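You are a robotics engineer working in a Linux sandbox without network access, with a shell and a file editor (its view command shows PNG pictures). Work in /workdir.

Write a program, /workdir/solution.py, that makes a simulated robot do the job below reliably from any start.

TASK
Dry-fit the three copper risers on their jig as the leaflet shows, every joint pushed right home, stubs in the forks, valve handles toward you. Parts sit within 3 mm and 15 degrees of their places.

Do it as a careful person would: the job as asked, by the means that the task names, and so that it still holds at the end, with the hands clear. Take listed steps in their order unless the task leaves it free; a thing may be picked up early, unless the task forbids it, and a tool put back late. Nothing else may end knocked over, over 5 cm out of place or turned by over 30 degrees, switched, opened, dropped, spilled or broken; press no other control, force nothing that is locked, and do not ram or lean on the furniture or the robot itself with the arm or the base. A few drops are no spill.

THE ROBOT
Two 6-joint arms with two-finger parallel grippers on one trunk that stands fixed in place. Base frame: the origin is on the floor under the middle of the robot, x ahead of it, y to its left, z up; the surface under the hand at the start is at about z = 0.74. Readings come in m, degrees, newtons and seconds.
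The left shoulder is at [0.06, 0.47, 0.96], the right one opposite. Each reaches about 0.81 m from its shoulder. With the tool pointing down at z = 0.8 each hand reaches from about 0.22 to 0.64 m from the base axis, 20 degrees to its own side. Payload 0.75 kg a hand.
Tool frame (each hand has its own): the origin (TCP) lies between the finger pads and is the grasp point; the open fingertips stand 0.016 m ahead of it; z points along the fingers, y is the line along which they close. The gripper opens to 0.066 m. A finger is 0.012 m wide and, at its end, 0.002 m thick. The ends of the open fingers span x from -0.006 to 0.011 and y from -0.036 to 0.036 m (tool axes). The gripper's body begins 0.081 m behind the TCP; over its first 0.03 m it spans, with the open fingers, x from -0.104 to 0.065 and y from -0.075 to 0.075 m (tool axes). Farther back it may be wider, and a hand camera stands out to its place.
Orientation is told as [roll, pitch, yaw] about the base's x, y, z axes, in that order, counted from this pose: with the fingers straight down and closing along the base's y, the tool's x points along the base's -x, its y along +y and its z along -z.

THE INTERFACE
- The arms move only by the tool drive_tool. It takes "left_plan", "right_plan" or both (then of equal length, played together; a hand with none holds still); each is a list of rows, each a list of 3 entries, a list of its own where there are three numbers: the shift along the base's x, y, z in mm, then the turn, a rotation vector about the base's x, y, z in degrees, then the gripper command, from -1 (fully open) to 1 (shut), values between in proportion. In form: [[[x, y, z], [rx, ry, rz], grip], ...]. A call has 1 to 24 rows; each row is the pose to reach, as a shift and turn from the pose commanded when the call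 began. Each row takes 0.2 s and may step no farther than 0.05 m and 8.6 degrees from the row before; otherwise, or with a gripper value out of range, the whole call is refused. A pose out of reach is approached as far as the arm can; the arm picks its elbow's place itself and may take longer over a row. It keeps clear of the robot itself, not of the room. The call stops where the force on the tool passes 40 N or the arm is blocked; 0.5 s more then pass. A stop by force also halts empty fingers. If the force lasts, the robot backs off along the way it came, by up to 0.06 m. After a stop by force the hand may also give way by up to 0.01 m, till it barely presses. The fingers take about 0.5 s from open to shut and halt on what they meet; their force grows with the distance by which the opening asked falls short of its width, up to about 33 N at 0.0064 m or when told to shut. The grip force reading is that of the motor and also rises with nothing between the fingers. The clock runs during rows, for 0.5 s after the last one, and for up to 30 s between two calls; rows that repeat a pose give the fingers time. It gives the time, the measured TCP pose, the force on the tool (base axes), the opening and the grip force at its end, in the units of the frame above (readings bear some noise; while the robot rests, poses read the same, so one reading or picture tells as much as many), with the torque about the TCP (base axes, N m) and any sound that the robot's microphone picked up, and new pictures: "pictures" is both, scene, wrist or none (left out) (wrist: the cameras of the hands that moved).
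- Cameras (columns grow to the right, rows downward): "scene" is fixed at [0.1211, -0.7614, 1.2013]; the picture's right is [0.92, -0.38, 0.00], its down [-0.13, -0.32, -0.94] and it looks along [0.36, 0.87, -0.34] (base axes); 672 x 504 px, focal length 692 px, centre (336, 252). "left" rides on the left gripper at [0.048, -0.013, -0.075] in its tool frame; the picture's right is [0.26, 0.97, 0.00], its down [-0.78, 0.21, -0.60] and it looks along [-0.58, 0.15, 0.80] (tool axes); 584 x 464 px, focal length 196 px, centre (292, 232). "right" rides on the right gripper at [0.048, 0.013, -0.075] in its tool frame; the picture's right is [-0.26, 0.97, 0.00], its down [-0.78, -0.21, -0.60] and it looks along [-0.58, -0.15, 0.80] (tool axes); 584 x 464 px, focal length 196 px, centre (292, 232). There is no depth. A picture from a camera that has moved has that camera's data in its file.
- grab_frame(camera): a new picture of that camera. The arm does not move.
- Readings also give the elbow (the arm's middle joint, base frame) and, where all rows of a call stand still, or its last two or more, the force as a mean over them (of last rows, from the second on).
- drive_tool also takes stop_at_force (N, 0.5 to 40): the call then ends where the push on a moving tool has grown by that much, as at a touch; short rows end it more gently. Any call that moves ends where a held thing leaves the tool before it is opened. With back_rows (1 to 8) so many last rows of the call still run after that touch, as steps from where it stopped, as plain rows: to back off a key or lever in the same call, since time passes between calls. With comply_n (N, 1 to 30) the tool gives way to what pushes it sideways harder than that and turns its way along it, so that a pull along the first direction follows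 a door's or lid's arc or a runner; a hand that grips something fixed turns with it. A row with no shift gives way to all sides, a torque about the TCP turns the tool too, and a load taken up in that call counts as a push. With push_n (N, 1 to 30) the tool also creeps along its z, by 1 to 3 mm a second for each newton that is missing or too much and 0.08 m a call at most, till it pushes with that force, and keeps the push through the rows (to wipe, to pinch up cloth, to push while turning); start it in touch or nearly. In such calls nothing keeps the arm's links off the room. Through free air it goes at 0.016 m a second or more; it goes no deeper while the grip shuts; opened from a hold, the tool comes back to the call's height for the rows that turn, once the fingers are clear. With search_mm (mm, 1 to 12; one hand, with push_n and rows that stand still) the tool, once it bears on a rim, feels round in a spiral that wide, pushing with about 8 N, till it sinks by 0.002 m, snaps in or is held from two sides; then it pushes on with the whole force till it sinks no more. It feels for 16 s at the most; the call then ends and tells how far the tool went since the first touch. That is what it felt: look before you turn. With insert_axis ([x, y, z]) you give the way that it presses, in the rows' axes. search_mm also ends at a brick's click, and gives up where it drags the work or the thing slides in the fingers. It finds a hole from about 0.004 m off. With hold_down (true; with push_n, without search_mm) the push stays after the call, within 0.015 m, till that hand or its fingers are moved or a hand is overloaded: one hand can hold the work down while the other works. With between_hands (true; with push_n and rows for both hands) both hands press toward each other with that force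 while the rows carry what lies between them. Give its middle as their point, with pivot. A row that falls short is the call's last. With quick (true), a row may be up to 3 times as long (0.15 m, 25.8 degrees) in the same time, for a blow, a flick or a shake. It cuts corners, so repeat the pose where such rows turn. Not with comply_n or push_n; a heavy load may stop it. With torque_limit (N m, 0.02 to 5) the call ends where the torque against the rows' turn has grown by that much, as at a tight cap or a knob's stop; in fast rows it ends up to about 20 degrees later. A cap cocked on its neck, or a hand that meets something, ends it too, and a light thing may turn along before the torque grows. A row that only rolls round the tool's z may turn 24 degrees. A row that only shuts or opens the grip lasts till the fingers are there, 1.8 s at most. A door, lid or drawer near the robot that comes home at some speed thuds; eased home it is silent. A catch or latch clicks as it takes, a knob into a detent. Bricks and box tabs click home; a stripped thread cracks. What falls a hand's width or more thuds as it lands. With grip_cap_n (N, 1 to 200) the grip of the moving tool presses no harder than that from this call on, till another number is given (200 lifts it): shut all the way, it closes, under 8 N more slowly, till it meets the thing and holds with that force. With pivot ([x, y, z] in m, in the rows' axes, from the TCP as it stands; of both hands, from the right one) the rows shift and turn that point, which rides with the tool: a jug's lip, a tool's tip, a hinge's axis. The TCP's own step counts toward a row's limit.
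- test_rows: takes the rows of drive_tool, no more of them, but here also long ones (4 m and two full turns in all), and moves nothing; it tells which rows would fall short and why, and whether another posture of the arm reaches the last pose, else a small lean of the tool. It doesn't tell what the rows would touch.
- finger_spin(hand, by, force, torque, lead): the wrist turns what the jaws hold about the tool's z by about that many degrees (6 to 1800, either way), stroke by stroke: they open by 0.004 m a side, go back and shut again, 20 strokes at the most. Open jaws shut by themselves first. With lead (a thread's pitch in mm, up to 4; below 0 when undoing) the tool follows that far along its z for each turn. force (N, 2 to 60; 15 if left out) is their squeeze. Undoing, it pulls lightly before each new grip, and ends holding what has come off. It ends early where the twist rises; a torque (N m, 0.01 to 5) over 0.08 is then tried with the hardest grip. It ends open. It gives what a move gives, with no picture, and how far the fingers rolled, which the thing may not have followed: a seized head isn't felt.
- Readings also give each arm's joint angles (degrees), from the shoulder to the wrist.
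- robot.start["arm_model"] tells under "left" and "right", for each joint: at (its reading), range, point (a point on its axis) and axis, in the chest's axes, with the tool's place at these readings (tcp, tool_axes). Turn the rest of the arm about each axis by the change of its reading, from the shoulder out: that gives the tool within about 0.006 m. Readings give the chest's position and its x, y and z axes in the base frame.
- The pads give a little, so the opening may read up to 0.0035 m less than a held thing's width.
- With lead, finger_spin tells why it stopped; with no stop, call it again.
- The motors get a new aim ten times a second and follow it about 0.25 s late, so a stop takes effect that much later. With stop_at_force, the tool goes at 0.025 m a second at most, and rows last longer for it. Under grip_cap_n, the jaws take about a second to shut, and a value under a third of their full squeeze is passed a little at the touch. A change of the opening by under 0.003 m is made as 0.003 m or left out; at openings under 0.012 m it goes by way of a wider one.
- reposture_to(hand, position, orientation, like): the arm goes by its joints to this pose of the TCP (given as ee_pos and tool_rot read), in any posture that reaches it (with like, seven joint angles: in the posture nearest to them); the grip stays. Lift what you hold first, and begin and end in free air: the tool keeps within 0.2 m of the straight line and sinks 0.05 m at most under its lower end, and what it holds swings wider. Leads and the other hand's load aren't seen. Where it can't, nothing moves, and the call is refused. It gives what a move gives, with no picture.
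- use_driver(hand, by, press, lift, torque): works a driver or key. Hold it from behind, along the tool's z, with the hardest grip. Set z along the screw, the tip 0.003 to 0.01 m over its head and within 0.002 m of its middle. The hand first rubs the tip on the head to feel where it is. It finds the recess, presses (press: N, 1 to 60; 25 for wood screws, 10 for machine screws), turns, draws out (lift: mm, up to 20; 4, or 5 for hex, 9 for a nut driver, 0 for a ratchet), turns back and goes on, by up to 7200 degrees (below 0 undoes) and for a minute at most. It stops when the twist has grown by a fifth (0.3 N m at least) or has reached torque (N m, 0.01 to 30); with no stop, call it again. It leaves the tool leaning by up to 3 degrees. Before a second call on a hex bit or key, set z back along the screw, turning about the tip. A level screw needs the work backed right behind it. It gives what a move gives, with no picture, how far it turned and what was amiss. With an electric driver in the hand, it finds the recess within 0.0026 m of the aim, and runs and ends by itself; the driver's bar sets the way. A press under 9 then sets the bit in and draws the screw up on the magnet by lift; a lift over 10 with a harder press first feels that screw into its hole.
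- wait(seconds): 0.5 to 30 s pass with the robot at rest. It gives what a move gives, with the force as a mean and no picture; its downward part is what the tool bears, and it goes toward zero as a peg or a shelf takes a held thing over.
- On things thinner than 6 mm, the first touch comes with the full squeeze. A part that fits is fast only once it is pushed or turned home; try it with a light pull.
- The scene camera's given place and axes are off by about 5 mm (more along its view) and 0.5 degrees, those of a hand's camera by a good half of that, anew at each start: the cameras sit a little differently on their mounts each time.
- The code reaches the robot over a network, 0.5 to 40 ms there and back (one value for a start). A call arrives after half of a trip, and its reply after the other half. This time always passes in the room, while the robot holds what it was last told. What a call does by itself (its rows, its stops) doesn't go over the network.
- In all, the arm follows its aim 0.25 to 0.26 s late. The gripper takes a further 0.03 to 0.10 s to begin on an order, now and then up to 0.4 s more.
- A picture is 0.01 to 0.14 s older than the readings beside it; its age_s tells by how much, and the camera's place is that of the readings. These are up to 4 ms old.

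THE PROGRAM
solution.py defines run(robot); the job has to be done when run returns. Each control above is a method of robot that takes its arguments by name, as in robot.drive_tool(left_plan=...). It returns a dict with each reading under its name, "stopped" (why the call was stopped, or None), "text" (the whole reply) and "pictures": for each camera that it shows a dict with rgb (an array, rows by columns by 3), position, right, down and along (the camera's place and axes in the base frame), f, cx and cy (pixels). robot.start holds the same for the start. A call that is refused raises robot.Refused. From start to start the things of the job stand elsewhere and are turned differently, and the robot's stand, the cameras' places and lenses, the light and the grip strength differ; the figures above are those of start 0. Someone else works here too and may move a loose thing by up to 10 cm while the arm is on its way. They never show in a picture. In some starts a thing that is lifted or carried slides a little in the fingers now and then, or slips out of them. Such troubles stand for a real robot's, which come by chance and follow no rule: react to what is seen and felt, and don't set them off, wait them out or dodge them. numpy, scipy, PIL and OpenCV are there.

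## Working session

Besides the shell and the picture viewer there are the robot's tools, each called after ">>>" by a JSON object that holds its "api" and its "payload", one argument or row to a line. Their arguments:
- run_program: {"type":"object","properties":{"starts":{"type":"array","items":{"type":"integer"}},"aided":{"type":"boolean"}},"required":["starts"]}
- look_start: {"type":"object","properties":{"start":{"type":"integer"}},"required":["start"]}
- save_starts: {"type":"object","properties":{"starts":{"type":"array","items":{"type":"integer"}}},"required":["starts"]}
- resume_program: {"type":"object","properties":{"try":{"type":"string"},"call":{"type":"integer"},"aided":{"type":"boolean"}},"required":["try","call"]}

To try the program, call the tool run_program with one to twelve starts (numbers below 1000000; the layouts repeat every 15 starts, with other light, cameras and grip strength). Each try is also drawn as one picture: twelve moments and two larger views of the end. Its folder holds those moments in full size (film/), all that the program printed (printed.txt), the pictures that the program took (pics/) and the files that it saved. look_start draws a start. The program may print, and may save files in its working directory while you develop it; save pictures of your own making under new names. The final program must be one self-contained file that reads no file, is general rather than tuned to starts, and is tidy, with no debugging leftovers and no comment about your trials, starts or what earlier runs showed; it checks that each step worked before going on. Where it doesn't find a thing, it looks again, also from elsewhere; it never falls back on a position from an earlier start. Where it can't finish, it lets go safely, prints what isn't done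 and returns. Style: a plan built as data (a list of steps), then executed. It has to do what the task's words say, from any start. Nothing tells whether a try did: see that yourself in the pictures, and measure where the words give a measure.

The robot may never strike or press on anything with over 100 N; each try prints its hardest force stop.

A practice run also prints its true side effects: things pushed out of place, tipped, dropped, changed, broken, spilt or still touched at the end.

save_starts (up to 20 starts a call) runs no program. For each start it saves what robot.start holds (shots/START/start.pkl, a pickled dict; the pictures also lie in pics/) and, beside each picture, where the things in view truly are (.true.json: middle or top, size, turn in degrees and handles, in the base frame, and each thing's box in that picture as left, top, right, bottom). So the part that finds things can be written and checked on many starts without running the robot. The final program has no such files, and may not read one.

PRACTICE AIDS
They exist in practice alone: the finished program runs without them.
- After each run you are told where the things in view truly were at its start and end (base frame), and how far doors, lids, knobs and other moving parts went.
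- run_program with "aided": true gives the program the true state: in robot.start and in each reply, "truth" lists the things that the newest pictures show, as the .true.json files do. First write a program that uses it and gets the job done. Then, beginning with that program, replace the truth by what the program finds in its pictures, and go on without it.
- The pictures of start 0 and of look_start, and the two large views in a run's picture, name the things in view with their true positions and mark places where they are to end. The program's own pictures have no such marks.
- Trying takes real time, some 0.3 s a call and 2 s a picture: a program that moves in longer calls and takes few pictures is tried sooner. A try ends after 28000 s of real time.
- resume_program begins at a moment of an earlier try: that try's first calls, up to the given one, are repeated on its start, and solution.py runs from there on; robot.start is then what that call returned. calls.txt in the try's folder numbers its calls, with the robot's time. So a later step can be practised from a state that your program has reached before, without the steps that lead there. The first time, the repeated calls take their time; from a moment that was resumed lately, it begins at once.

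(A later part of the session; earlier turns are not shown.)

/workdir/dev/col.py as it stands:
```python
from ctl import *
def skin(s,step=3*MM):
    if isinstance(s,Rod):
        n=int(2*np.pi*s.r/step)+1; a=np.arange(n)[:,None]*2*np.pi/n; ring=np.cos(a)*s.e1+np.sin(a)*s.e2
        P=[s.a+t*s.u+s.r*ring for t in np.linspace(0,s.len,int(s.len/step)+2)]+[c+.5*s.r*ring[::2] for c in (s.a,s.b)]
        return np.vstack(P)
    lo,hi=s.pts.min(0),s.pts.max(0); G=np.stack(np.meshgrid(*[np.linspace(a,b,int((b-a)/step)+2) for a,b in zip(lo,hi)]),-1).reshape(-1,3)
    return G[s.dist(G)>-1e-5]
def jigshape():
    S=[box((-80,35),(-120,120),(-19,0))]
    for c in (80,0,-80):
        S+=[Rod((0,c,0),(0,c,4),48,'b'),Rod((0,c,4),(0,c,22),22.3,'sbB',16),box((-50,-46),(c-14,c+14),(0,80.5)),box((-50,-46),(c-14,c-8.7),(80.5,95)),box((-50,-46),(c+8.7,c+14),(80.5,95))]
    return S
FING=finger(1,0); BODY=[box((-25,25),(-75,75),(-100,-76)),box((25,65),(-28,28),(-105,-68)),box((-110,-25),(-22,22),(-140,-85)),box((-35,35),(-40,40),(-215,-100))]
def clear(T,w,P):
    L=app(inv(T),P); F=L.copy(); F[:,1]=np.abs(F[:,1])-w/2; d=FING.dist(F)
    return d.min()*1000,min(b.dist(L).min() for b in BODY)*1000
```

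```bash
cd /workdir; cat src/a_base.py src/b_shapes.py
```

```text
"""Dry-fits the three copper risers on their jig.

Both hands first photograph the bench. The pictures calibrate the arms and give the places of the jig, the
leaflet and the parts. Then the steps in PLAN are done in turn: one hand brings a part to its joint, the other
hand's camera measures part and joint, and the part is eased in, pushed home and checked in new pictures.

Lengths are in metres and angles in radians, except in the tables of shapes (mm) and where a name says degrees.
"""
import itertools

import cv2
import numpy as np
from scipy import ndimage, sparse
from scipy.linalg import block_diag
from scipy.sparse.linalg import spsolve
from scipy.spatial import ConvexHull
from scipy.spatial.transform import Rotation

MM, DEG = 1e-3, np.pi / 180
X, Y, Z = np.eye(3)
RNG = np.random.default_rng(0)


class Trouble(Exception):
    """A step did not work out."""


# ---------------------------------------------------------------- frames

def norm(v):
    return np.linalg.norm(v, axis=-1)


def unit(v):
    return v / np.maximum(norm(v), 1e-12)[..., None]


def turn(axis, angle):
    """Rotation matrices about a coordinate axis (0, 1 or 2)."""
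    c, s = np.cos(angle), np.sin(angle)
    i, j = (axis + 1) % 3, (axis + 2) % 3
    R = np.zeros(np.shape(angle) + (3, 3))
    R[..., axis, axis], R[..., i, i], R[..., j, j], R[..., j, i], R[..., i, j] = 1, c, c, s, -s
    return R


def from_rotvec(w):
    return Rotation.from_rotvec(w).as_matrix()


def to_rotvec(R):
    return Rotation.from_matrix(R).as_rotvec()


def frame(R=np.eye(3), p=(0, 0, 0)):
    T = np.zeros(np.broadcast_shapes(np.shape(R)[:-2], np.shape(p)[:-1]) + (4, 4))
    T[..., :3, :3], T[..., :3, 3], T[..., 3, 3] = R, p, 1
    return T


def shift(p):
    return frame(p=p)


def inv(T):
    R = np.swapaxes(T[..., :3, :3], -1, -2)
    return frame(R, -(R @ T[..., :3, 3:])[..., 0])


def apply(T, points):
    return np.asarray(points) @ T[:3, :3].T + T[:3, 3]


def twisted(T, x):
    """T shifted by x[:3] and turned about its own origin by x[3:]."""
    return frame(from_rotvec(x[3:]) @ T[:3, :3], T[:3, 3] + x[:3])


def twist_between(A, B):
    return np.r_[B[:3, 3] - A[:3, 3], to_rotvec(B[:3, :3] @ A[:3, :3].T)]


def angle_between(a, b):
    return np.arccos(np.clip((unit(a) * unit(b)).sum(-1), -1, 1))


def swing(a, b):
    """The least rotation that takes direction a to direction b."""
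    return from_rotvec(unit(np.cross(a, b)) * angle_between(a, b))


def grid(*axes):
    return [a.ravel() for a in np.meshgrid(*axes, indexing="ij")]


def leaning(azimuth, tilt, roll):
    """Tool axes that lean from straight down toward an azimuth. Roll 0 has the camera under the fingers."""
    return turn(2, azimuth) @ turn(1, -tilt) @ np.diag([-1.0, 1, -1]) @ turn(2, roll)


# ---------------------------------------------------------------- arm kinematics

UPPER, FORE, HAND, CRANK = np.hypot(0.3, 0.06), 0.3, 0.1997, np.arctan2(0.06, 0.3)
FLANGE = turn(1, np.pi / 2)
LOWEST = np.radians([-120, -80, 14, -172, 10, -172])
HIGHEST = np.radians([120, 80, 165, 172, 120, 172])


def chain(shoulder, q):
    """Tool frame, and a point and the direction of each joint's axis."""
    q = np.moveaxis(q, -1, 0)
    waist = turn(2, q[0])
    elbow = shoulder + (waist @ turn(1, q[1] + CRANK))[..., 2] * UPPER
    fore = waist @ turn(1, q[1] + q[2] - np.pi / 2) @ turn(0, q[3])
    wrist = elbow + fore[..., 0] * FORE
    hand = fore @ turn(1, q[4]) @ turn(0, q[5])
    base = shoulder + 0 * elbow
    points = np.stack([base, base, elbow, wrist, wrist, wrist], -2)
    axes = np.stack([waist[..., 2], waist[..., 1], waist[..., 1], fore[..., 0], fore[..., 1], hand[..., 0]], -2)
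    return frame(hand @ FLANGE, wrist + hand[..., 0] * HAND), points, axes


def inverse(shoulder, T):
    """Joint angles for tool frames, with the wrist bent the positive way; NaN out of reach."""
    w = T[..., :3, 3] - T[..., :3, 2] * HAND - shoulder
    cosine = (norm(w) ** 2 - UPPER ** 2 - FORE ** 2) / (2 * UPPER * FORE)
    bend = np.arccos(np.where(np.abs(cosine) < 1, cosine, np.nan))
    waist = np.arctan2(w[..., 1], w[..., 0])
    lift = np.arctan2(norm(w[..., :2]), w[..., 2]) - np.arctan2(FORE * np.sin(bend), UPPER + FORE * cosine)
    M = turn(1, np.pi / 2 - lift - bend) @ turn(2, -waist) @ T[..., :3, :3] @ FLANGE.T
    return np.stack([waist, lift - CRANK, bend + CRANK, np.arctan2(M[..., 1, 0], -M[..., 2, 0]),
                     np.arccos(M[..., 0, 0].clip(-1, 1)), np.arctan2(M[..., 0, 1], M[..., 0, 2])], -1)


def strain(q):
    """How awkward postures are: 0 well inside the joints' ranges, infinite outside."""
    room = np.nan_to_num(np.minimum(q - LOWEST, HIGHEST - q), nan=-1) / DEG
    cost = (np.clip(1 - room / [20, 15, 30, 15, 15, 15], 0, 1) ** 2).sum(-1)
    return np.where(room.min(-1) > 0, cost, np.inf)


# ---------------------------------------------------------------- solids
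# A solid tells its distance from points, whether it hides them, and its outline as seen from an eye.

class Rod:
    """A cylinder from a to b. `lines` names its visible edges: s sides, a and b rims, A and B bores."""

    def __init__(self, a, b, diameter, lines="sab", bore=0):
        self.a, self.b, self.lines = np.array(a) * MM, np.array(b) * MM, lines
        self.radius, self.bore, self.length = diameter * MM / 2, bore * MM / 2, norm(self.b - self.a)
        self.axis = unit(self.b - self.a)
        self.across = swing(Z, self.axis)[:, :2].T
        ring = self.ring(self.radius, 3.5 * MM)
        stations = np.linspace(self.a, self.b, int(self.length / (3.5 * MM)) + 2)
        self.skin = np.vstack([c + self.radius * ring for c in stations]
                              + [c + self.radius / 2 * ring[::3] for c in (self.a, self.b)])

    def ring(self, radius, step):
        t = np.linspace(0, 2 * np.pi, max(8, int(2 * np.pi * radius / step)), endpoint=False)
        return np.c_[np.cos(t), np.sin(t)] @ self.across

    def distance(self, points):
        d = points - self.a
        along = d @ self.axis
        side = np.sqrt(np.maximum((d * d).sum(-1) - along ** 2, 0)) - self.radius
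        end = np.abs(along - self.length / 2) - self.length / 2
        return np.minimum(np.maximum(side, end), 0) + np.hypot(np.maximum(side, 0), np.maximum(end, 0))

    def hides(self, points, eye, grow):
        o, d = points - self.a, eye - points
        o_along, d_along = o @ self.axis, d @ self.axis + 1e-12
        o, d = o - o_along[..., None] * self.axis, d - d_along[..., None] * self.axis
        a, b, c = (d * d).sum(-1) + 1e-15, (o * d).sum(-1), (o * o).sum(-1) - (self.radius + grow) ** 2
        root = np.sqrt(np.maximum(b * b - a * c, 0))
        t0, t1 = (-grow - o_along) / d_along, (self.length + grow - o_along) / d_along
        enter = np.maximum((-b - root) / a, np.minimum(t0, t1))
        leave = np.minimum((-b + root) / a, np.maximum(t0, t1))
        return np.maximum(enter, 0) < np.minimum(leave, 1)

    def outline(self, eye, step):
        """Pairs of points on the edges and the edges' directions there."""
        toward = eye - self.a - (eye - self.a) @ self.axis * self.axis
        if "s" in self.lines and norm(toward) > 1.2 * self.radius:
            c, toward = self.radius / norm(toward), unit(toward)
            n = max(2, int(self.length / step))
            spine = self.a + np.outer((np.arange(n) + 0.5) / n, self.b - self.a)
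            for sign in (1, -1):
                out = c * toward + sign * np.sqrt(1 - c * c) * np.cross(self.axis, toward)
                yield spine + self.radius * out, np.tile(self.axis, (n, 1))
        for key in self.lines.replace("s", ""):
            radius = self.radius if key.islower() else self.bore
            ring = self.ring(radius, step)
            yield (self.a if key in "aA" else self.b) + radius * ring, np.cross(self.axis, ring)


class Hull:
    """The convex hull of some corners."""

    def __init__(self, corners, lines=True):
        self.corners, self.lines = np.array(corners, float) * MM, lines
        hull = ConvexHull(self.corners)
        self.planes = np.unique(hull.equations.round(7), axis=0)
        self.edges = [self.corners[np.delete(hull.simplices[i], k)]
                      for i, others in enumerate(hull.neighbors) for k, j in enumerate(others)
                      if i < j and hull.equations[i, :3] @ hull.equations[j, :3] < 0.95]
        self.skin = np.vstack([np.linspace(a, b, int(norm(b - a) / (4 * MM)) + 2) for a, b in self.edges])

    def distance(self, points):
        return (self.planes[:, :3] @ points.T + self.planes[:, 3:]).max(0)

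    def hides(self, points, eye, grow):
        height = points @ self.planes[:, :3].T + self.planes[:, 3] - grow
        slope = (eye - points) @ self.planes[:, :3].T + 1e-12
        t = -height / slope
        return np.where(slope < 0, t, 0).max(-1).clip(0) < np.where(slope > 0, t, 1).min(-1).clip(max=1)

    def outline(self, eye, step):
        for a, b in self.edges if self.lines else ():
            n = int(norm(b - a) / step)
            if n:
                yield a + np.outer((np.arange(n) + 0.5) / n, b - a), np.tile(unit(b - a), (n, 1))


def box(xs, ys, zs, lines=True):
    return Hull(list(itertools.product(xs, ys, zs)), lines)


def upright(z0, z1, diameter, lines="sab", bore=0, y=0):
    return Rod((0, y, z0), (0, y, z1), diameter, lines, bore)


class Shape:
    """A union of solids."""

    def __init__(self, *solids):
        self.solids = solids
        self.skin = np.vstack([s.skin for s in solids])
        self.middle = (self.skin.min(0) + self.skin.max(0)) / 2
        self.radius = norm(self.skin - self.middle).max()

    def distance(self, points):
        return np.min([s.distance(points) for s in self.solids], axis=0)

    def hides(self, T, points, eye, grow):
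        back = inv(T)
        points, eye = apply(back, points), apply(back, eye)
        ray = unit(points - eye)
        near = norm(np.cross(self.middle - eye, ray)) < self.radius + 3 * MM
        if near.any():
            eye = np.broadcast_to(eye, points.shape)[near]
            near[near] = np.any([s.hides(points[near], eye, grow) for s in self.solids], axis=0)
        return near

    def outline(self, T, eye, step):
        eye = apply(inv(T), eye)
        points, directions = zip(*[line for s in self.solids for line in s.outline(eye, step)])
        return apply(T, np.vstack(points)), np.vstack(directions) @ T[:3, :3].T


class Thing:
    """A shape at a place."""

    def __init__(self, name, shape, T):
        self.name, self.shape, self.T = name, shape, T

    @property
    def middle(self):
        return apply(self.T, self.shape.middle)


# ---------------------------------------------------------------- the gripper (tool frame, mm)

FINGERS = {sign: Shape(Hull([(x * k, sign * y, z) for k in (1, -1) for x, ys, z in (
    (5.3, (0.8, 3), 16), (28, (6.6, 27), -50), (20, (8, 27), -76)) for y in ys])) for sign in (1, -1)}
PALM = Shape(box((-25, 25), (-75, 75), (-100, -76)), box((25, 65), (-28, 28), (-105, -68)),
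             box((-110, -25), (-22, 22), (-140, -85)), box((-35, 35), (-40, 40), (-235, -100)))
PALM_CORNERS = np.vstack([s.corners for s in PALM.solids])
OPEN = 0.066

# ---------------------------------------------------------------- the kit (mm)
# A part's origin is the middle of the end that goes on first, and it goes on along its -z.

SOCKET, PIPE, BORE, SLEEVE = 12.7, 15.9, 14.0, 17.3
RISERS = {"hot": 80, "cold": 0, "return": -80}
COLLAR, BOARD = 22, 18


def jig_shape():
    solids = [box((-80, 35), (-120, 120), (-BOARD, 0))]
    for y in RISERS.values():
        solids += [upright(0, 4, 48, "b", y=y), upright(4, COLLAR, 22.3, "sbB", 16, y=y),
                   box((-50, -46), (y - 14, y + 14), (0, 79)),
                   box((-50, -46), (y - 14, y - 9), (79, 94)), box((-50, -46), (y + 9, y + 14), (79, 94))]
    return Shape(*solids)


def tube_shape(length):
    return Shape(upright(0, length, PIPE, "sabAB", BORE))


def tee_shape():
    return Shape(upright(0, SOCKET, SLEEVE, "sa"), upright(SOCKET, 50 - SOCKET, 16.2, "s"),
                 upright(50 - SOCKET, 50, SLEEVE, "sb"), Rod((0, 0, 25), (SOCKET - 25, 0, 25), 16.2, "s"),
                 Rod((SOCKET - 25, 0, 25), (-25, 0, 25), SLEEVE, "sb"))


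def elbow_shape(leg=28.5):
    t, r = np.linspace(0, np.pi / 2, 5), leg - SOCKET
    bend = np.c_[r * np.cos(t) - r, 0 * t, SOCKET + r * np.sin(t)]
    return Shape(upright(0, SOCKET, SLEEVE, "sa"), Rod((-r, 0, leg), (-leg, 0, leg), SLEEVE, "sb"),
                 *[Rod(a, b, 16.2, "s") for a, b in zip(bend, bend[1:])])


def valve_shape():
    return Shape(upright(0, 13, 22, "sa"), upright(13, 36, 27, ""), upright(36, 49, 22, "sbB", 16),
                 box((-33, -16), (-7, 7), (17.5, 31.5)), box((-34, -21), (-3, 3), (4.5, 44.5)))


def arrester_shape():
    return Shape(upright(0, 20, PIPE, "sa"), upright(20, 25, 21, ""), upright(25, 40, 26, "sb"),
                 upright(40, 56, 26, "sb"), upright(56, 69, 26, "s"), upright(69, 75, 23, ""),
                 upright(75, 80, 15, ""))


JIG = jig_shape()
```

```bash
cd /workdir; cat src/c_arms.py; cat dev/rig.py; cat solution.py
```

```text
# ---------------------------------------------------------------- driving soft joints

STIFFNESS = np.array([95.0, 265, 250, 52, 130, 30])
MOMENTS = (5.7, 2.3, 0.9)
PARK = np.radians([0, -20, 100, 0, 80, 0])


class Arm:
    """One arm. `q` is where its joints truly stand, `aim` what the robot has been told, as it counts them."""

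    def __init__(self, name, reading):
        self.name, self.sign = name, 1 if name == "right" else -1
        self.shoulder = np.array([0.06, -0.47 * self.sign, 0.96])
        self.offset, self.mount = np.zeros(6), np.zeros(6)
        self.friction = np.radians([0.25, 0.8, 0.45, 0.06, 0.05, 0.3])
        self.doubt = np.tile(np.diag([0.5, 0.1]) ** 2 * DEG ** 2, (6, 1, 1))
        self.opening, self.held, self.grip = OPEN, None, None
        self.read(reading)
        self.aim = self.counted - self.sag(self.counted)

    def read(self, reading):
        def get(key):
            return np.array(reading[f"{self.name}_{key}"], float)

        coarse = np.radians(get("joint angles"))[[0, 1, 3, 4, 5, 6]] * [self.sign, 1, 1, self.sign, 1, self.sign]
        R = Rotation.from_euler("xyz", get("tool_rot"), degrees=True).as_matrix() @ leaning(0, 0, 0)
        self.read_pose = frame(R, get("ee_pos"))
        self.counted = coarse
        J = self.jacobian(coarse) / np.array([0.1 * MM] * 3 + [0.04 * DEG] * 3)[:, None]
        miss = twist_between(self.pose(coarse), self.read_pose) / np.array([0.1 * MM] * 3 + [0.04 * DEG] * 3)
        self.counted = coarse + np.linalg.solve(J.T @ J + np.eye(6) / (0.04 * DEG) ** 2, J.T @ miss)
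        self.width, self.force = float(get("width")), get("wrist_force")

    @property
    def q(self):
        return self.counted + self.offset

    def pose(self, q=None):
        return chain(self.shoulder, self.q if q is None else q)[0]

    def solve(self, T):
        return inverse(self.shoulder, T)

    def jacobian(self, q, point=(0, 0, 0)):
        T, points, axes = chain(self.shoulder, q)
        return np.vstack([np.cross(axes, apply(T, point) - points).T, axes.T])

    def sag(self, q):
        """How far the arm's weight bends each joint."""
        T, points, axes = chain(self.shoulder, q)
        links = (points[..., 2, :] - points[..., 1, :], points[..., 3, :] - points[..., 2, :], T[..., :3, 2])
        return sum(moment * (axes * np.cross(unit(link), -Z)[..., None, :]).sum(-1) * (np.arange(6) < joints)
                   for link, moment, joints in zip(links, MOMENTS, (2, 3, 6))) / STIFFNESS

    def line(self, T, start=None):
        """Postures along the straight line to the tool frame T."""
        q = self.q if start is None else start
        A = self.pose(q)
        x = twist_between(A, T)
        n = int(max(norm(x[:3]) / (8 * MM), norm(x[3:]) / (4 * DEG))) + 1
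        path = self.solve(np.array([twisted(A, x * (i + 1) / n) for i in range(n)]))
        if not np.abs(np.diff(np.vstack([q, path]), axis=0)).max() < 45 * DEG:
            raise Trouble(f"the {self.name} arm cannot follow a straight line there")
        return path

    def trim(self, T, point, axis=Z, slack=0.3 * MM):
        """A posture close by that puts a point of the tool as T does. Stiff joints stay put where they can."""
        across = np.eye(3) - np.outer(axis, axis)
        W = block_diag(across / (0.25 * MM) + np.outer(axis, axis) / slack, np.eye(3) / (0.8 * DEG))
        options = []
        for moving in itertools.product((False, True), repeat=3):
            q, use = self.q, np.array(moving + (True,) * 3)
            for _ in range(3):
                A = self.pose(q)
                miss = W @ np.r_[apply(T, point) - apply(A, point), twist_between(A, T)[3:]]
                J = (W @ self.jacobian(q, point))[:, use]
                damping = 1 / (8 * DEG) ** 2
                step = np.linalg.solve(J.T @ J + damping * np.eye(use.sum()), J.T @ miss + damping * (self.q - q)[use])
                q[use] += step
            options.append((((miss - J @ step) ** 2).sum() + np.dot(moving, (1, 1, 2)), q))
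        return min(options, key=lambda option: option[0])[1]

    def schedule(self, path, pace, push):
        """Aims that make the joints follow a path against their friction and exert a force at its end."""
        knots = np.vstack([self.q, path])
        count = (np.abs(np.diff(knots, axis=0)).max(1) / (2 * DEG)).astype(int) + 1
        fine = np.vstack([knots[:1]] + [np.linspace(a, b, n + 1)[1:] for a, b, n in zip(knots, knots[1:], count)])
        T = self.pose(fine)
        steps = np.max([norm(np.diff(T[:, :3, 3], axis=0)) / pace,
                        norm(to_rotvec(T[1:, :3, :3] @ np.swapaxes(T[:-1, :3, :3], 1, 2))) / min(7 * DEG, pace / 0.15),
                        np.abs(np.diff(fine, axis=0)).max(1) / (10 * DEG)], axis=0)
        s = np.r_[0, np.cumsum(steps + 1e-9)]
        n = int(s[-1]) + 2
        speed = np.minimum(np.minimum(np.arange(1, n + 1) / 1.5, np.arange(n, 0, -1) / 2.5), 1)
        at = np.cumsum(speed) / speed.sum() * s[-1]
        rows = np.stack([np.interp(at, s, column) for column in fine.T], 1)
        moves = np.diff(np.vstack([self.q, rows]), axis=0)
        ways, way = [], np.zeros(6)
        for move in moves:
            way = np.where(np.abs(move) > 1e-5, np.sign(move), way)
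            ways.append(way)
        way = way * (np.ptp(fine, axis=0) > 0.02 * DEG)
        ways = np.array(ways) * np.abs(way)
        extra = self.aim + self.sag(self.counted) - self.counted
        aims = []

        def add(q, wanted, rate):
            nonlocal extra
            gap = wanted - extra
            extra = extra + gap / max(1, np.abs(gap).max() / rate)
            aims.append(q - self.offset - self.sag(q - self.offset) + extra)
            return np.abs(gap).max() > rate

        load = 0 if push is None else self.jacobian(rows[-1], push[1])[:3].T @ push[0] / STIFFNESS
        while pace < 20 * MM and add(self.q, self.friction * ways[0] + load, 0.5 * DEG):
            pass
        for q, sense in zip(rows, ways):
            add(q, self.friction * sense + load, 0.8 * DEG)
        while add(rows[-1], self.friction * way + load, 0.5 * DEG):
            pass
        return np.array(aims), way

    def learn(self, start, goal, way):
        """After a free move: correct the record of the aim and of the friction by where the joints came to rest."""
        drift = 0.06 * DEG + 0.01 * min(np.abs(goal - start).max(), 30 * DEG)
        self.doubt[:, 0, 0] += drift ** 2
        for j in np.nonzero(way)[0]:
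            miss = self.q[j] - goal[j]
            if abs(self.q[j] - start[j]) > 0.06 * DEG or miss * way[j] < -0.1 * DEG:
                h = np.array([1, -way[j]])
                gain = self.doubt[j] @ h / (h @ self.doubt[j] @ h + (0.12 * DEG) ** 2)
                self.doubt[j] -= np.outer(gain, h @ self.doubt[j])
                self.aim[j] += gain[0] * miss
                self.friction[j] = np.clip(self.friction[j] + gain[1] * np.clip(miss, -0.5 * DEG, 0.5 * DEG), 0, 1.6 * DEG)
        rest = self.counted - self.sag(self.counted)
        self.aim = np.clip(self.aim, rest - self.friction - 0.3 * DEG, rest + self.friction + 0.3 * DEG)


class Body:
    """Both arms, and the calls that move them."""

    def __init__(self, robot):
        self.robot = robot
        self.left, self.right = self.arms = [Arm(name, robot.start) for name in ("left", "right")]

    def other(self, arm):
        return self.left if arm is self.right else self.right

    def play(self, aims, **options):
        """Send rows of aims; tells why the robot stopped early, if it did."""
        count = max(map(len, aims.values()))
        for first in range(0, count, 24):
            plans = {}
            for arm, rows in aims.items():
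                rows = rows[np.minimum(np.arange(first, min(first + 24, count)), len(rows) - 1)]
                origin, arm.aim = arm.pose(arm.aim), rows[-1].copy()
                twists = [twist_between(origin, T) for T in arm.pose(rows)]
                plans[arm.name + "_plan"] = [[(x[:3] / MM).tolist(), (x[3:] / DEG).tolist(), 1 - 2 * arm.opening / OPEN]
                                             for x in twists]
            reply = self.robot.drive_tool(**plans, **options)
            for arm in self.arms:
                arm.read(reply)
            stop = reply["stopped"] or next((key for key in reply if "out of reach" in key), None)
            if stop:
                for arm in aims:
                    arm.aim = arm.counted - (0 if "measured one" in stop else arm.sag(arm.counted))
                    arm.doubt[:, 0, 0] += (0.5 * DEG) ** 2
                return stop
        return None

    def move(self, paths, pace=30 * MM, push=None, free=True):
        """Follow joint paths at `pace` per row. `push` is a force and the point of the tool that exerts it."""
        starts = {arm: arm.q for arm in paths}
        plans = {arm: arm.schedule(np.atleast_2d(path), pace, push) for arm, path in paths.items()}
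        stop = self.play({arm: aims for arm, (aims, _) in plans.items()})
        if stop:
            raise Trouble(stop)
        for arm, path in paths.items():
            if free and push is None:
                arm.learn(starts[arm], np.atleast_2d(path)[-1], plans[arm][1])

    def set_jaws(self, arm, opening):
        arm.opening = opening
        self.play({arm: np.tile(arm.aim, (2, 1))})
import pickle,sys,time,traceback
import numpy as np
np.set_printoptions(suppress=True,linewidth=220,precision=2)
class Spy:
    "logs every call"
    def __init__(s,robot):
        s.robot=robot; s.Refused=robot.Refused; s.start=robot.start
        if 'left_ee_pos' not in s.start: s.start=robot.wait(seconds=.5)
        s.log=[('start',{},s.start)]; s.last=s.start; s.out=open('exp.txt','w')
    def __getattr__(s,name):
        def call(**k):
            r=getattr(s.robot,name)(**k); s.log.append((name,k,r)); s.last=r; return r
        return call
    def say(s,*a): print(f'[{len(s.log)-1}]',*a,file=s.out,flush=True)
    def truth(s,name,p):
        T=[t for t in s.last.get('truth',[]) if name in t['name']]
        if not T: return None
        t=min(T,key=lambda t:np.linalg.norm(np.array(t['centre'])-p)); return t['centre'],t['tilt'],t['yaw']
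    def close(s): pickle.dump(s.log,open('log.pkl','wb')); s.out.close()
import sys; sys.path.insert(0,'/workdir/dev')
from sol import *
from rig import *
def run(robot):
    s=Spy(robot); b=Body(s); Yc=pickle.load(open('/workdir/tmp/cal45.pkl','rb'))[2]; a=b.left; a.offset=Yc[1][:6]; a.opening=0
    try:
        tip=apply(inv(a.pose()),a.pose()[:3,3]+[.0025,0,-.0590]); rng=np.random.default_rng(0)
        T0=a.pose(); T0=shift(np.array([.5445,.0805,.7805])-apply(T0,tip))@T0
        def at(): return (apply(a.pose(),tip)-apply(T0,tip))*1000
        def go(o,z,**k): b.move({a:a.trim(shift(np.r_[o,z]*MM)@T0,tip,slack=1*MM)},pace=2*MM,**k); return at()
        for k in range(36):
            o=rng.uniform(-2.5,2.5,2)*(k>3)
            p=[go(o,6,free=False)[2],go(o,3.5),go(o,1.5),go(o,-1.5,free=False),go(o,-5,free=False)]
            s.say(o,*np.round(p[0:1],1),*[x.round(1) for x in p[1:]],a.force[2],*s.truth('medium',a.pose()[:3,3])[:2])
        s.say(a.friction/DEG)
    finally: s.close()
```

View /workdir/start0/pics/000_scene.png

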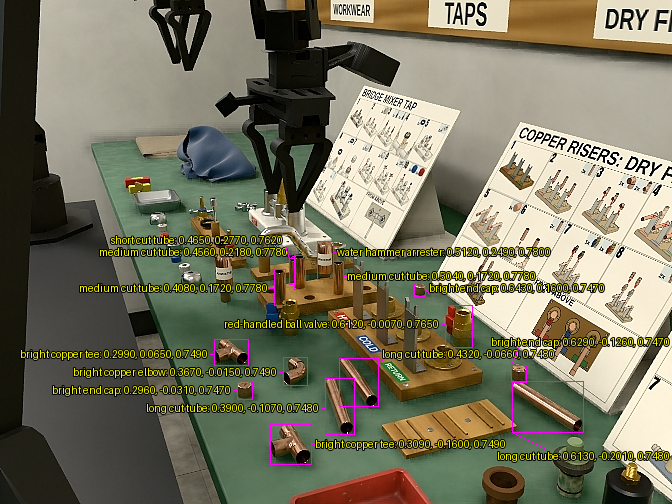

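```bash
cd /workdir; cat dev/fit.py; cat dev/cal.py; cat dev/sfm.py; cat tmp/lst.py; ls runs runs/007_start6 runs/007_start6/pics | head -120
```

```text
from col import *
from scipy.linalg import block_diag
from cal import campose,camR
class Thing:
    def __init__(s,name,shape,T): s.name,s.shape,s.T=name,shape,T
def tube(L): return [Rod((0,0,0),(0,0,L),15.9,'sab')]
def twist(T,x,c=None):
    c=T[:3,3] if c is None else c
    return frame(rv(x[3:])@T[:3,:3],c+rv(x[3:])@(T[:3,3]-c)+x[:3])
def spread(R,lin,ang,lever=np.zeros(3)):
    "root of a pose's covariance: mm and degrees along the axes R, turning about a point at lever"
    A=block_diag(R*np.array(lin)*MM,R*np.radians(ang)); A[:3,3:]=np.cross(lever,A[3:,3:].T).T
    return A
def view(c,cam):
    r=c.shot(cam); p=r['pictures'][cam]; return mkview(p,cam,c.q,{h:c.r[h+'_width'] for h in SIDE},c.Y)
def mkview(p,cam,qs,ws,Y):
    q=qs[cam]; y=Y[int(cam=='left')].copy(); y[12:15]=0
    v=dict(c=cam,rgb=p['rgb'],f=p['f'],cx=p['cx'],cy=p['cy'],R0=camR(p),t0=np.array(p['position']),q=q,fk=fk(cam,q)); v['Rt']=v['fk'][1]
    v['R'],v['t']=campose(v,y); v['own']=[]
    for h in SIDE:
        y=Y[int(h=='left')]; a,R=fk(h,qs[h]+y[:6])
        v['own'].append(([finger(s,ws[h]+.002) for s in (1,-1)]+(BODY if h!=cam else []),frame(R,a+y[15:18]),1*MM))
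    return v
def align(views,things,free,cam=(1.,.2),reach=(12,4),seed=0):
    rng=np.random.default_rng(seed)
    roots=[free[t] for t in free]+[spread(np.eye(3),[cam[0]]*3,[cam[1]]*3)]*len(views); n=6*len(roots); z=np.zeros(n)
    T0=[t.T for t in free]+[frame(v['R'],v['t']) for v in views]; slot={t:i for i,t in enumerate(free)}
    for rc in reach:
        J,O,W,who=[],[],[],[]
        for k,v in enumerate(views,len(free)):
            for t in things:
                p=profiles(v,t.shape,t.T,[(u.shape,u.T,0) for u in things if u is not t],rc,(1.5 if t in free else 4)*MM)
                if not p: continue
                j=np.zeros((len(p['P']),n)); j[:,6*k:6*k+6]=-np.c_[p['G'],np.cross(p['P']-v['t'],p['G'])]@roots[k]
                if t in free: i=slot[t]; j[:,6*i:6*i+6]=np.c_[p['G'],np.cross(p['P']-t.T[:3,3],p['G'])]@roots[i]
                o,w=peaks(p['g'],p['s']); J.append(j); O.append(o); W.append(w); who.append(np.full(len(j),slot.get(t,-1)))
        J,O,W,who=map(np.concatenate,(J,O,W,who)); grid=np.arange(-rc,rc+.01,.25)
        def settle(d,rows,cols,sigs):
            j=J[rows]; jc=j[:,cols]; d=d.copy()
            for sig in sigs:
                at=j@d; k=W[rows]*np.exp(-.5*((O[rows]-at[:,None])/sig)**2); tot=k.sum(1); m=(k*O[rows]).sum(1)/(tot+1e-9); w=tot/(tot+.2)*.5
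                H=jc.T@(jc*w[:,None])+np.eye(jc.shape[1]); d[cols]+=np.linalg.solve(H,jc.T@(w*(m-at))-(z+d)[cols])
            return d,.5*np.log1p(np.minimum(tot,1)/.2).sum()-.5*((z+d)[cols]**2).sum(),H,tot
        d=np.zeros(n); every=np.arange(n)
        if rc==reach[0]:
            if (who<0).any(): d=settle(d,who<0,every,(2,2,1.5,1.5,1,1))[0]
            for i in range(len(free)):
                rows=who==i; cols=every[6*i:6*i+6]
                if not rows.any(): continue
                L=np.log1p((W[rows][:,:,None]*np.exp(-.5*((O[rows][:,:,None]-grid)/1.3)**2)).max(1)/.2)
                S=rng.normal(size=(1500,6))*1.2; at=(J[rows]@d)[None]+S@J[rows][:,cols].T
                sc=.5*L[np.arange(rows.sum()),np.clip(np.rint((at+rc)*4).astype(int),0,len(grid)-1)].sum(1)-.5*(S*S).sum(1)
                tries=[]
                for s in S[np.argsort(-sc)[:12]]:
                    e=d.copy(); e[cols]=s; tries.append(settle(e,rows,cols,(1.5,1.5,1,1,.8,.8,.8)))
                d=max(tries,key=lambda x:x[1])[0]
        d,_,H,tot=settle(d,who>-2,every,(1,1,.8,.8,.7,.7)); z=z+d
        for i,t in enumerate(list(free)+views):
            T=twist(T0[i],roots[i]@z[6*i:6*i+6])
            if i<len(free): t.T=T
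            else: t['R'],t['t']=T[:3,:3],T[:3,3]
    A=block_diag(*roots); C=A@np.linalg.inv(H)@A.T
    return {t:dict(z=z[6*i:6*i+6],n=int((who==i).sum()),hit=float(np.minimum(tot[who==i],1).mean()),sd=np.sqrt(np.diag(C))[6*i:6*i+6]*np.repeat([1000,57.3],3)) for t,i in slot.items()},z[6*len(free):].reshape(-1,6)
def crop(v,things,P,size=150,scale=4):
    im=draw(v,[(t.shape,t.T) for t in things],scale); u=np.clip(project(v,P).astype(int)-size//2,0,[584-size,464-size])*scale
    return im[u[1]:u[1]+size*scale,u[0]:u[0]+size*scale]
def logviews(run,Y):
    out={}
    for i,l in enumerate(pickle.load(open(run+'/log.pkl','rb'))):
        r=l['r']
        if 'left_ee_pos' in r: last=r
        for c,p in (r.get('pictures') or {}).items():
            if c!='scene' and i:
                qs={h:joints(last,h) for h in SIDE}
                for h in SIDE:
                    q=near(h,*pose(last,h),qs[h])
                    if q is not None and np.abs(q-qs[h]).max()<.004: qs[h]=q
                out[i]=mkview(p,c,qs,{h:last[h+'_width'] for h in SIDE},Y); out[i]['r']=last
    return out
import sys; sys.path.insert(0,'/workdir/dev')
from sfm import *
np.set_printoptions(suppress=True,linewidth=200,precision=2)
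NP=20
def campose(v,y):
    h=v['c']; dq=y[:6]
    p0,Ra=v['fk']; p1,Rb=fk(h,v['q']+dq); dR=Rb@Ra.T; S=shoulder(h)
    Rc=dR@v['R0']@rv(y[6:9]); tc=p1+dR@(v['t0']-p0)+dR@v['Rt']@y[9:12]
    B=rv(y[12:15]); return B@Rc, S+B@(tc-S)+y[15:18]
def kba(V,T,Y,scales,sig,loose=(.0003,.001)):
    X=[];O=[]
    for g in T:
        g=[(a,V[a]['n'][k]) for a,k in g]
        x,c=tri(V,g)
        if c>.004 and np.linalg.norm(x-[.5,0,.8])<.7 and all((x-V[a]['t'])@V[a]['R'][:,2]>.05 for a,_ in g):
            O+=[(a,len(X),*n) for a,n in g]; X.append(x)
    X=np.array(X); O=np.array(O); ci=O[:,0].astype(int); pi=O[:,1].astype(int); n=O[:,2:]
    F=np.array([v['f'] for v in V])[ci]; nc=len(V); arm=[int(v['c']=='left') for v in V]
    for sc in scales:
        R=np.array([v['R'] for v in V]); t=np.array([v['t'] for v in V])
        d=X[pi]-t[ci]; Pc=np.einsum('nji,nj->ni',R[ci],d); Pc[:,2]=np.maximum(Pc[:,2],.02)
        r=(Pc[:,:2]/Pc[:,2:]-n)*F[:,None]; e=np.linalg.norm(r,axis=1); w=1/np.sqrt(1+(e/sc)**2)/max(sc,.4)
        Jp=np.zeros((len(n),2,3)); Jp[:,0,0]=Jp[:,1,1]=1; Jp[:,:,2]=-Pc[:,:2]/Pc[:,2:]; Jp*=(F*w/Pc[:,2])[:,None,None]
        JX=Jp@np.swapaxes(R[ci],1,2); Jc=np.concatenate([-JX,JX@skew(d)],2)
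        rows=np.arange(2*len(n)).reshape(-1,2,1); N=6*nc+3*len(X)+2*NP
        J=sp.coo_matrix((np.r_[Jc.ravel(),JX.ravel()],(np.r_[np.broadcast_to(rows,Jc.shape).ravel(),np.broadcast_to(rows,JX.shape).ravel()],np.r_[np.broadcast_to((6*ci)[:,None,None]+np.arange(6),Jc.shape).ravel(),np.broadcast_to((6*nc+3*pi)[:,None,None]+np.arange(3),JX.shape).ravel()])),shape=(2*len(n),N)).tocsr()
        K=np.zeros((6*nc,N)); kr=np.zeros(6*nc); W=1/np.repeat(loose,3)
        for k,v in enumerate(V):
            def f(y): Rc,tc=campose(v,y); return np.r_[v['t']-tc,vr(v['R']@Rc.T)]*W
            y=Y[arm[k]]; f0=f(y); kr[6*k:6*k+6]=f0; K[6*k:6*k+6,6*k:6*k+6]=np.diag(W)
            for j in range(NP): K[6*k:6*k+6,N-2*NP+NP*arm[k]+j]=(f(y+1e-5*np.eye(NP)[j])-f0)/1e-5
        K=sp.csr_matrix(K); pw=np.tile(1/sig**2,2)
        H=J.T@J+K.T@K+sp.diags(np.r_[np.zeros(6*nc),np.full(3*len(X),1e2),pw]); g=J.T@(r*w[:,None]).ravel()+K.T@kr; g[-2*NP:]+=pw*Y.ravel()
        dx=-spl.spsolve(H.tocsc(),g)
        for k,v in enumerate(V): v['t']=v['t']+dx[6*k:6*k+3]; v['R']=rv(dx[6*k+3:6*k+6])@v['R']
        X+=dx[6*nc:-2*NP].reshape(-1,3); Y+=dx[-2*NP:].reshape(2,NP)
    k=kr.reshape(-1,6)/W
    print('pts',len(X),'median',np.median(e).round(3),'cost',np.log(1+(e/.5)**2).sum().round(0),(kr**2).sum().round(0),'kin rms mm',np.sqrt((k[:,:3]**2).mean(0))*1000,'deg',np.degrees(np.sqrt((k[:,3:]**2).mean(0))))
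    for y in Y: print('  off',np.degrees(y[:6]),'cam',np.degrees(y[6:9]),y[9:12]*1000,'base',np.degrees(y[12:15]),y[15:18]*1000)
    return X[np.bincount(pi,e>1.2)==0]
if __name__=='__main__':
    run=sys.argv[1]; V=[v for v in views(run) if v['c']!='scene' and v['i']]; feats(V)
    for v in V:
        v['R0']=v['R']; v['t0']=v['t']; v['q']=joints(v['r'],v['c']); v['fk']=fk(v['c'],v['q']); v['Rt']=pose(v['r'],v['c'])[1]
    sig=np.r_[[.03]*6,[.006]*3,[.003]*3,[1e-6]*8]
    Y=np.zeros((2,NP))
    kba(V,tracks(V,.15),Y,[20,10,5,3,2,1,1,.7],sig)
    T=tracks(V,.008)
    X=kba(V,T,Y,[2,1,.7,.5,.5],sig)
    pickle.dump(([{k:x for k,x in v.items() if k!='d'} for v in V],X,Y),open(run+'/cal.pkl','wb'))
    sig=np.r_[[.03]*6,[.006]*3,[.003]*3,[.01]*3,[.005]*3,[1e-6]*2]
    X=kba(V,T,Y,[2,1,.7,.5,.5],sig)
    pickle.dump(([{k:x for k,x in v.items() if k!='d'} for v in V],X,Y),open(run+'/cal2.pkl','wb'))
import sys; sys.path.insert(0,'/workdir/dev')
from kin import *
import pickle,cv2,itertools
from scipy.optimize import least_squares
from scipy.sparse import lil_matrix
import scipy.sparse as sp, scipy.sparse.linalg as spl
def camR(p): 
    M=np.array([p['right'],p['down'],p['along']]).T; u,_,v=np.linalg.svd(M); return u@v
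def views(run):
    L=pickle.load(open(run+'/log.pkl','rb')); V=[]
    for i,l in enumerate(L):
        for c,p in (l['r'].get('pictures') or {}).items():
            if c=='scene' and i!=2: continue
            V.append(dict(i=i,c=c,rgb=p['rgb'],R=camR(p),t=np.array(p['position']),f=p['f'],cx=p['cx'],cy=p['cy'],r=l['r'],cmd=l['cmd']))
    return V
def feats(V):
    sift=cv2.SIFT_create(3500,contrastThreshold=0.02,enable_precise_upscale=True)
    masks={}
    for c in SIDE:
        G=[cv2.cvtColor(v['rgb'],cv2.COLOR_RGB2GRAY) for v in V if v['c']==c]
        if G: masks[c]=cv2.erode((np.percentile(G,85,axis=0)>45).astype(np.uint8),np.ones((9,9)))
    for v in V:
        g=cv2.cvtColor(v['rgb'],cv2.COLOR_RGB2GRAY)
        k,d=sift.detectAndCompute(g,masks.get(v['c']))
        v['uv']=np.array([x.pt for x in k])+.5; d=np.sqrt(d/d.sum(1,keepdims=True)); v['d']=d.astype(np.float32)
        v['n']=(v['uv']-[v['cx'],v['cy']])/v['f']
def rays(v,n): 
    d=np.c_[n,np.ones(len(n))]@v['R'].T; return d/np.linalg.norm(d,axis=1,keepdims=True)
def tracks(V,tol):
    par={}
    def find(x):
        while par.setdefault(x,x)!=x: par[x]=par[par[x]]; x=par[x]
        return x
    for a,b in itertools.combinations(range(len(V)),2):
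        A,B=V[a],V[b]
        S=A['d']@B['d'].T; j=S.argmax(1); s=S[np.arange(len(j)),j]; back=S.argmax(0)
        S[np.arange(len(j)),j]=-1; s2=S.max(1)
        ok=(back[j]==np.arange(len(j)))&(np.sqrt(np.maximum(2-2*s,0))<.75*np.sqrt(2-2*s2))
        i=np.nonzero(ok)[0]; j=j[ok]
        if len(i)<15: continue
        da,db=rays(A,A['n'][i]),rays(B,B['n'][j]); bl=B['t']-A['t']
        n=np.cross(da,bl); n/=np.linalg.norm(n,axis=1,keepdims=True)
        ok=np.abs((n*db).sum(1))<tol; i,j=i[ok],j[ok]
        if len(i)<15: continue
        if tol>.02:
            E,m=cv2.findEssentialMat(A['n'][i],B['n'][j],np.eye(3),cv2.RANSAC,.999,1/200)
            if m is None or m.sum()<15: continue
            m=m.ravel()>0; i,j=i[m],j[m]
        for x,y in zip(i,j): par[find((a,x))]=find((b,y))
    G={}
    for k in list(par): G.setdefault(find(k),[]).append(k)
    return [g for g in G.values() if len(g)>=3 and len({a for a,_ in g})==len(g)]
def tri(V,g):
    A=np.zeros((3,3)); b=np.zeros(3); D=[]
    for a,n in g:
        d=rays(V[a],np.array([n]))[0]; P=np.eye(3)-np.outer(d,d); A+=P; b+=P@V[a]['t']; D.append(d)
    return np.linalg.solve(A,b), np.linalg.eigvalsh(A)[0]/len(g)
def skew(v):
    S=np.zeros(v.shape[:-1]+(3,3)); S[...,0,1]=-v[...,2];S[...,0,2]=v[...,1];S[...,1,2]=-v[...,0]; return S-np.swapaxes(S,-1,-2)
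def ba(V,T,scales,anchors=()):
    X=[];O=[]
    for g in T:
        g=[(a,V[a]['n'][k]) for a,k in g]
        x,c=tri(V,g)
        if c>.004 and np.linalg.norm(x-[.5,0,.8])<.7 and all((x-V[a]['t'])@V[a]['R'][:,2]>.05 for a,_ in g):
            O+=[(a,len(X),*n) for a,n in g]; X.append(x)
    X=np.array(X); O=np.array(O); ci=O[:,0].astype(int); pi=O[:,1].astype(int); n=O[:,2:]
    F=np.array([v['f'] for v in V])[ci]; nc=len(V)
    for sc in scales:
        R=np.array([v['R'] for v in V]); t=np.array([v['t'] for v in V])
        d=X[pi]-t[ci]; Pc=np.einsum('nji,nj->ni',R[ci],d); Pc[:,2]=np.maximum(Pc[:,2],.02)
        r=(Pc[:,:2]/Pc[:,2:]-n)*F[:,None]; e=np.linalg.norm(r,axis=1); w=1/np.sqrt(1+(e/sc)**2)/max(sc,.4)
        Jp=np.zeros((len(n),2,3)); Jp[:,0,0]=Jp[:,1,1]=1; Jp[:,:,2]=-Pc[:,:2]/Pc[:,2:]; Jp*=(F*w/Pc[:,2])[:,None,None]
        JX=Jp@np.swapaxes(R[ci],1,2); Jc=np.concatenate([-JX,JX@skew(d)],2)
        rows=np.arange(2*len(n)).reshape(-1,2,1)
        J=sp.coo_matrix((np.r_[Jc.ravel(),JX.ravel()],(np.r_[np.broadcast_to(rows,Jc.shape).ravel(),np.broadcast_to(rows,JX.shape).ravel()],np.r_[np.broadcast_to((6*ci)[:,None,None]+np.arange(6),Jc.shape).ravel(),np.broadcast_to((6*nc+3*pi)[:,None,None]+np.arange(3),JX.shape).ravel()]))).tocsr()
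        pr=np.concatenate([np.r_[v['t']-v['t0'],vr(v['R']@v['R0'].T)] for v in V]); pw=np.tile([1/.01]*3+[1/.06]*3,nc)**2
        H=J.T@J+sp.diags(np.r_[pw,np.full(3*len(X),1e2)]); g=J.T@(r*w[:,None]).ravel(); g[:6*nc]+=pw*pr
        dx=-spl.spsolve(H.tocsc(),g)
        for k,v in enumerate(V): v['t']=v['t']+dx[6*k:6*k+3]; v['R']=rv(dx[6*k+3:6*k+6])@v['R']
        X+=dx[6*nc:].reshape(-1,3)
    print('pts',len(X),'obs',len(n),'median',np.median(e),'per view',np.bincount(ci[e<1],minlength=nc))
    good=np.bincount(pi,e>1.2)==0
    return X[good]
if __name__=='__main__':
    run=sys.argv[1]; V=views(run); feats(V)
    for v in V: v['R0']=v['R']; v['t0']=v['t']
    X=ba(V,tracks(V,.15),[20,10,5,3,2,1,1,.7,.7,.5,.5])
    X=ba(V,tracks(V,.008),[2,1,.7,.5,.5,.5])
    for v in V: 
        del v['d']
    pickle.dump((V,X),open(run+'/sfm.pkl','wb'))
    for v in V: print(v['i'],v['c'],np.round((v['t']-v['t0'])*1000,1),np.round(np.degrees(vr(v['R']@v['R0'].T)),2))
import json,pickle,glob,sys
def truth(i):
    T={}
    for c in ['scene','left','right']:
        for t in json.load(open(f'shots/{i}/pics/000_{c}.true.json'))['things']:
            T[(t['name'],tuple(t['centre']))]=t
    return list(T.values())
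if __name__=='__main__':
  for i in range(15):
    d=pickle.load(open(f'shots/{i}/start.pkl','rb'))
    T=truth(i)
    print(i,len(T),'scene',d['pictures']['scene']['position'],round(d['pictures']['scene']['f']),d['pictures']['left']['f'],d['pictures']['right']['f'],'L',d['left_ee_pos'],'R',d['right_ee_pos'],d['arm_model']['left']['point'][1],d['chest position'])
    if i<5:
      for t in sorted(T,key=lambda t:t['name']): print('   ',t['name'],t['centre'],t['yaw'],t['tilt'], t.get('handles',''))
runs:
002_start2
003_start6
004_start6
005_start6
006_start6
007_start6
008_start6
009_start6
010_start6
011_start6
012_start6

runs/007_start6:
calls.txt
exp.txt
film
film.png
log.pkl
pics
printed.txt
solution.py

runs/007_start6/pics:
000_left.json
000_left.png
000_right.json
000_right.png
000_scene.json
000_scene.png
012_left.json
012_left.png
014_left.json
014_left.png
020_left.json
020_left.png
021_right.json
021_right.png
022_scene.json
022_scene.png
031_left.json
031_left.png
032_right.json
032_right.png
033_scene.json
033_scene.png
035_left.json
035_left.png
036_right.json
036_right.png
037_scene.json
037_scene.png
040_left.json
040_left.png
041_right.json
041_right.png
042_scene.json
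042_scene.png
```

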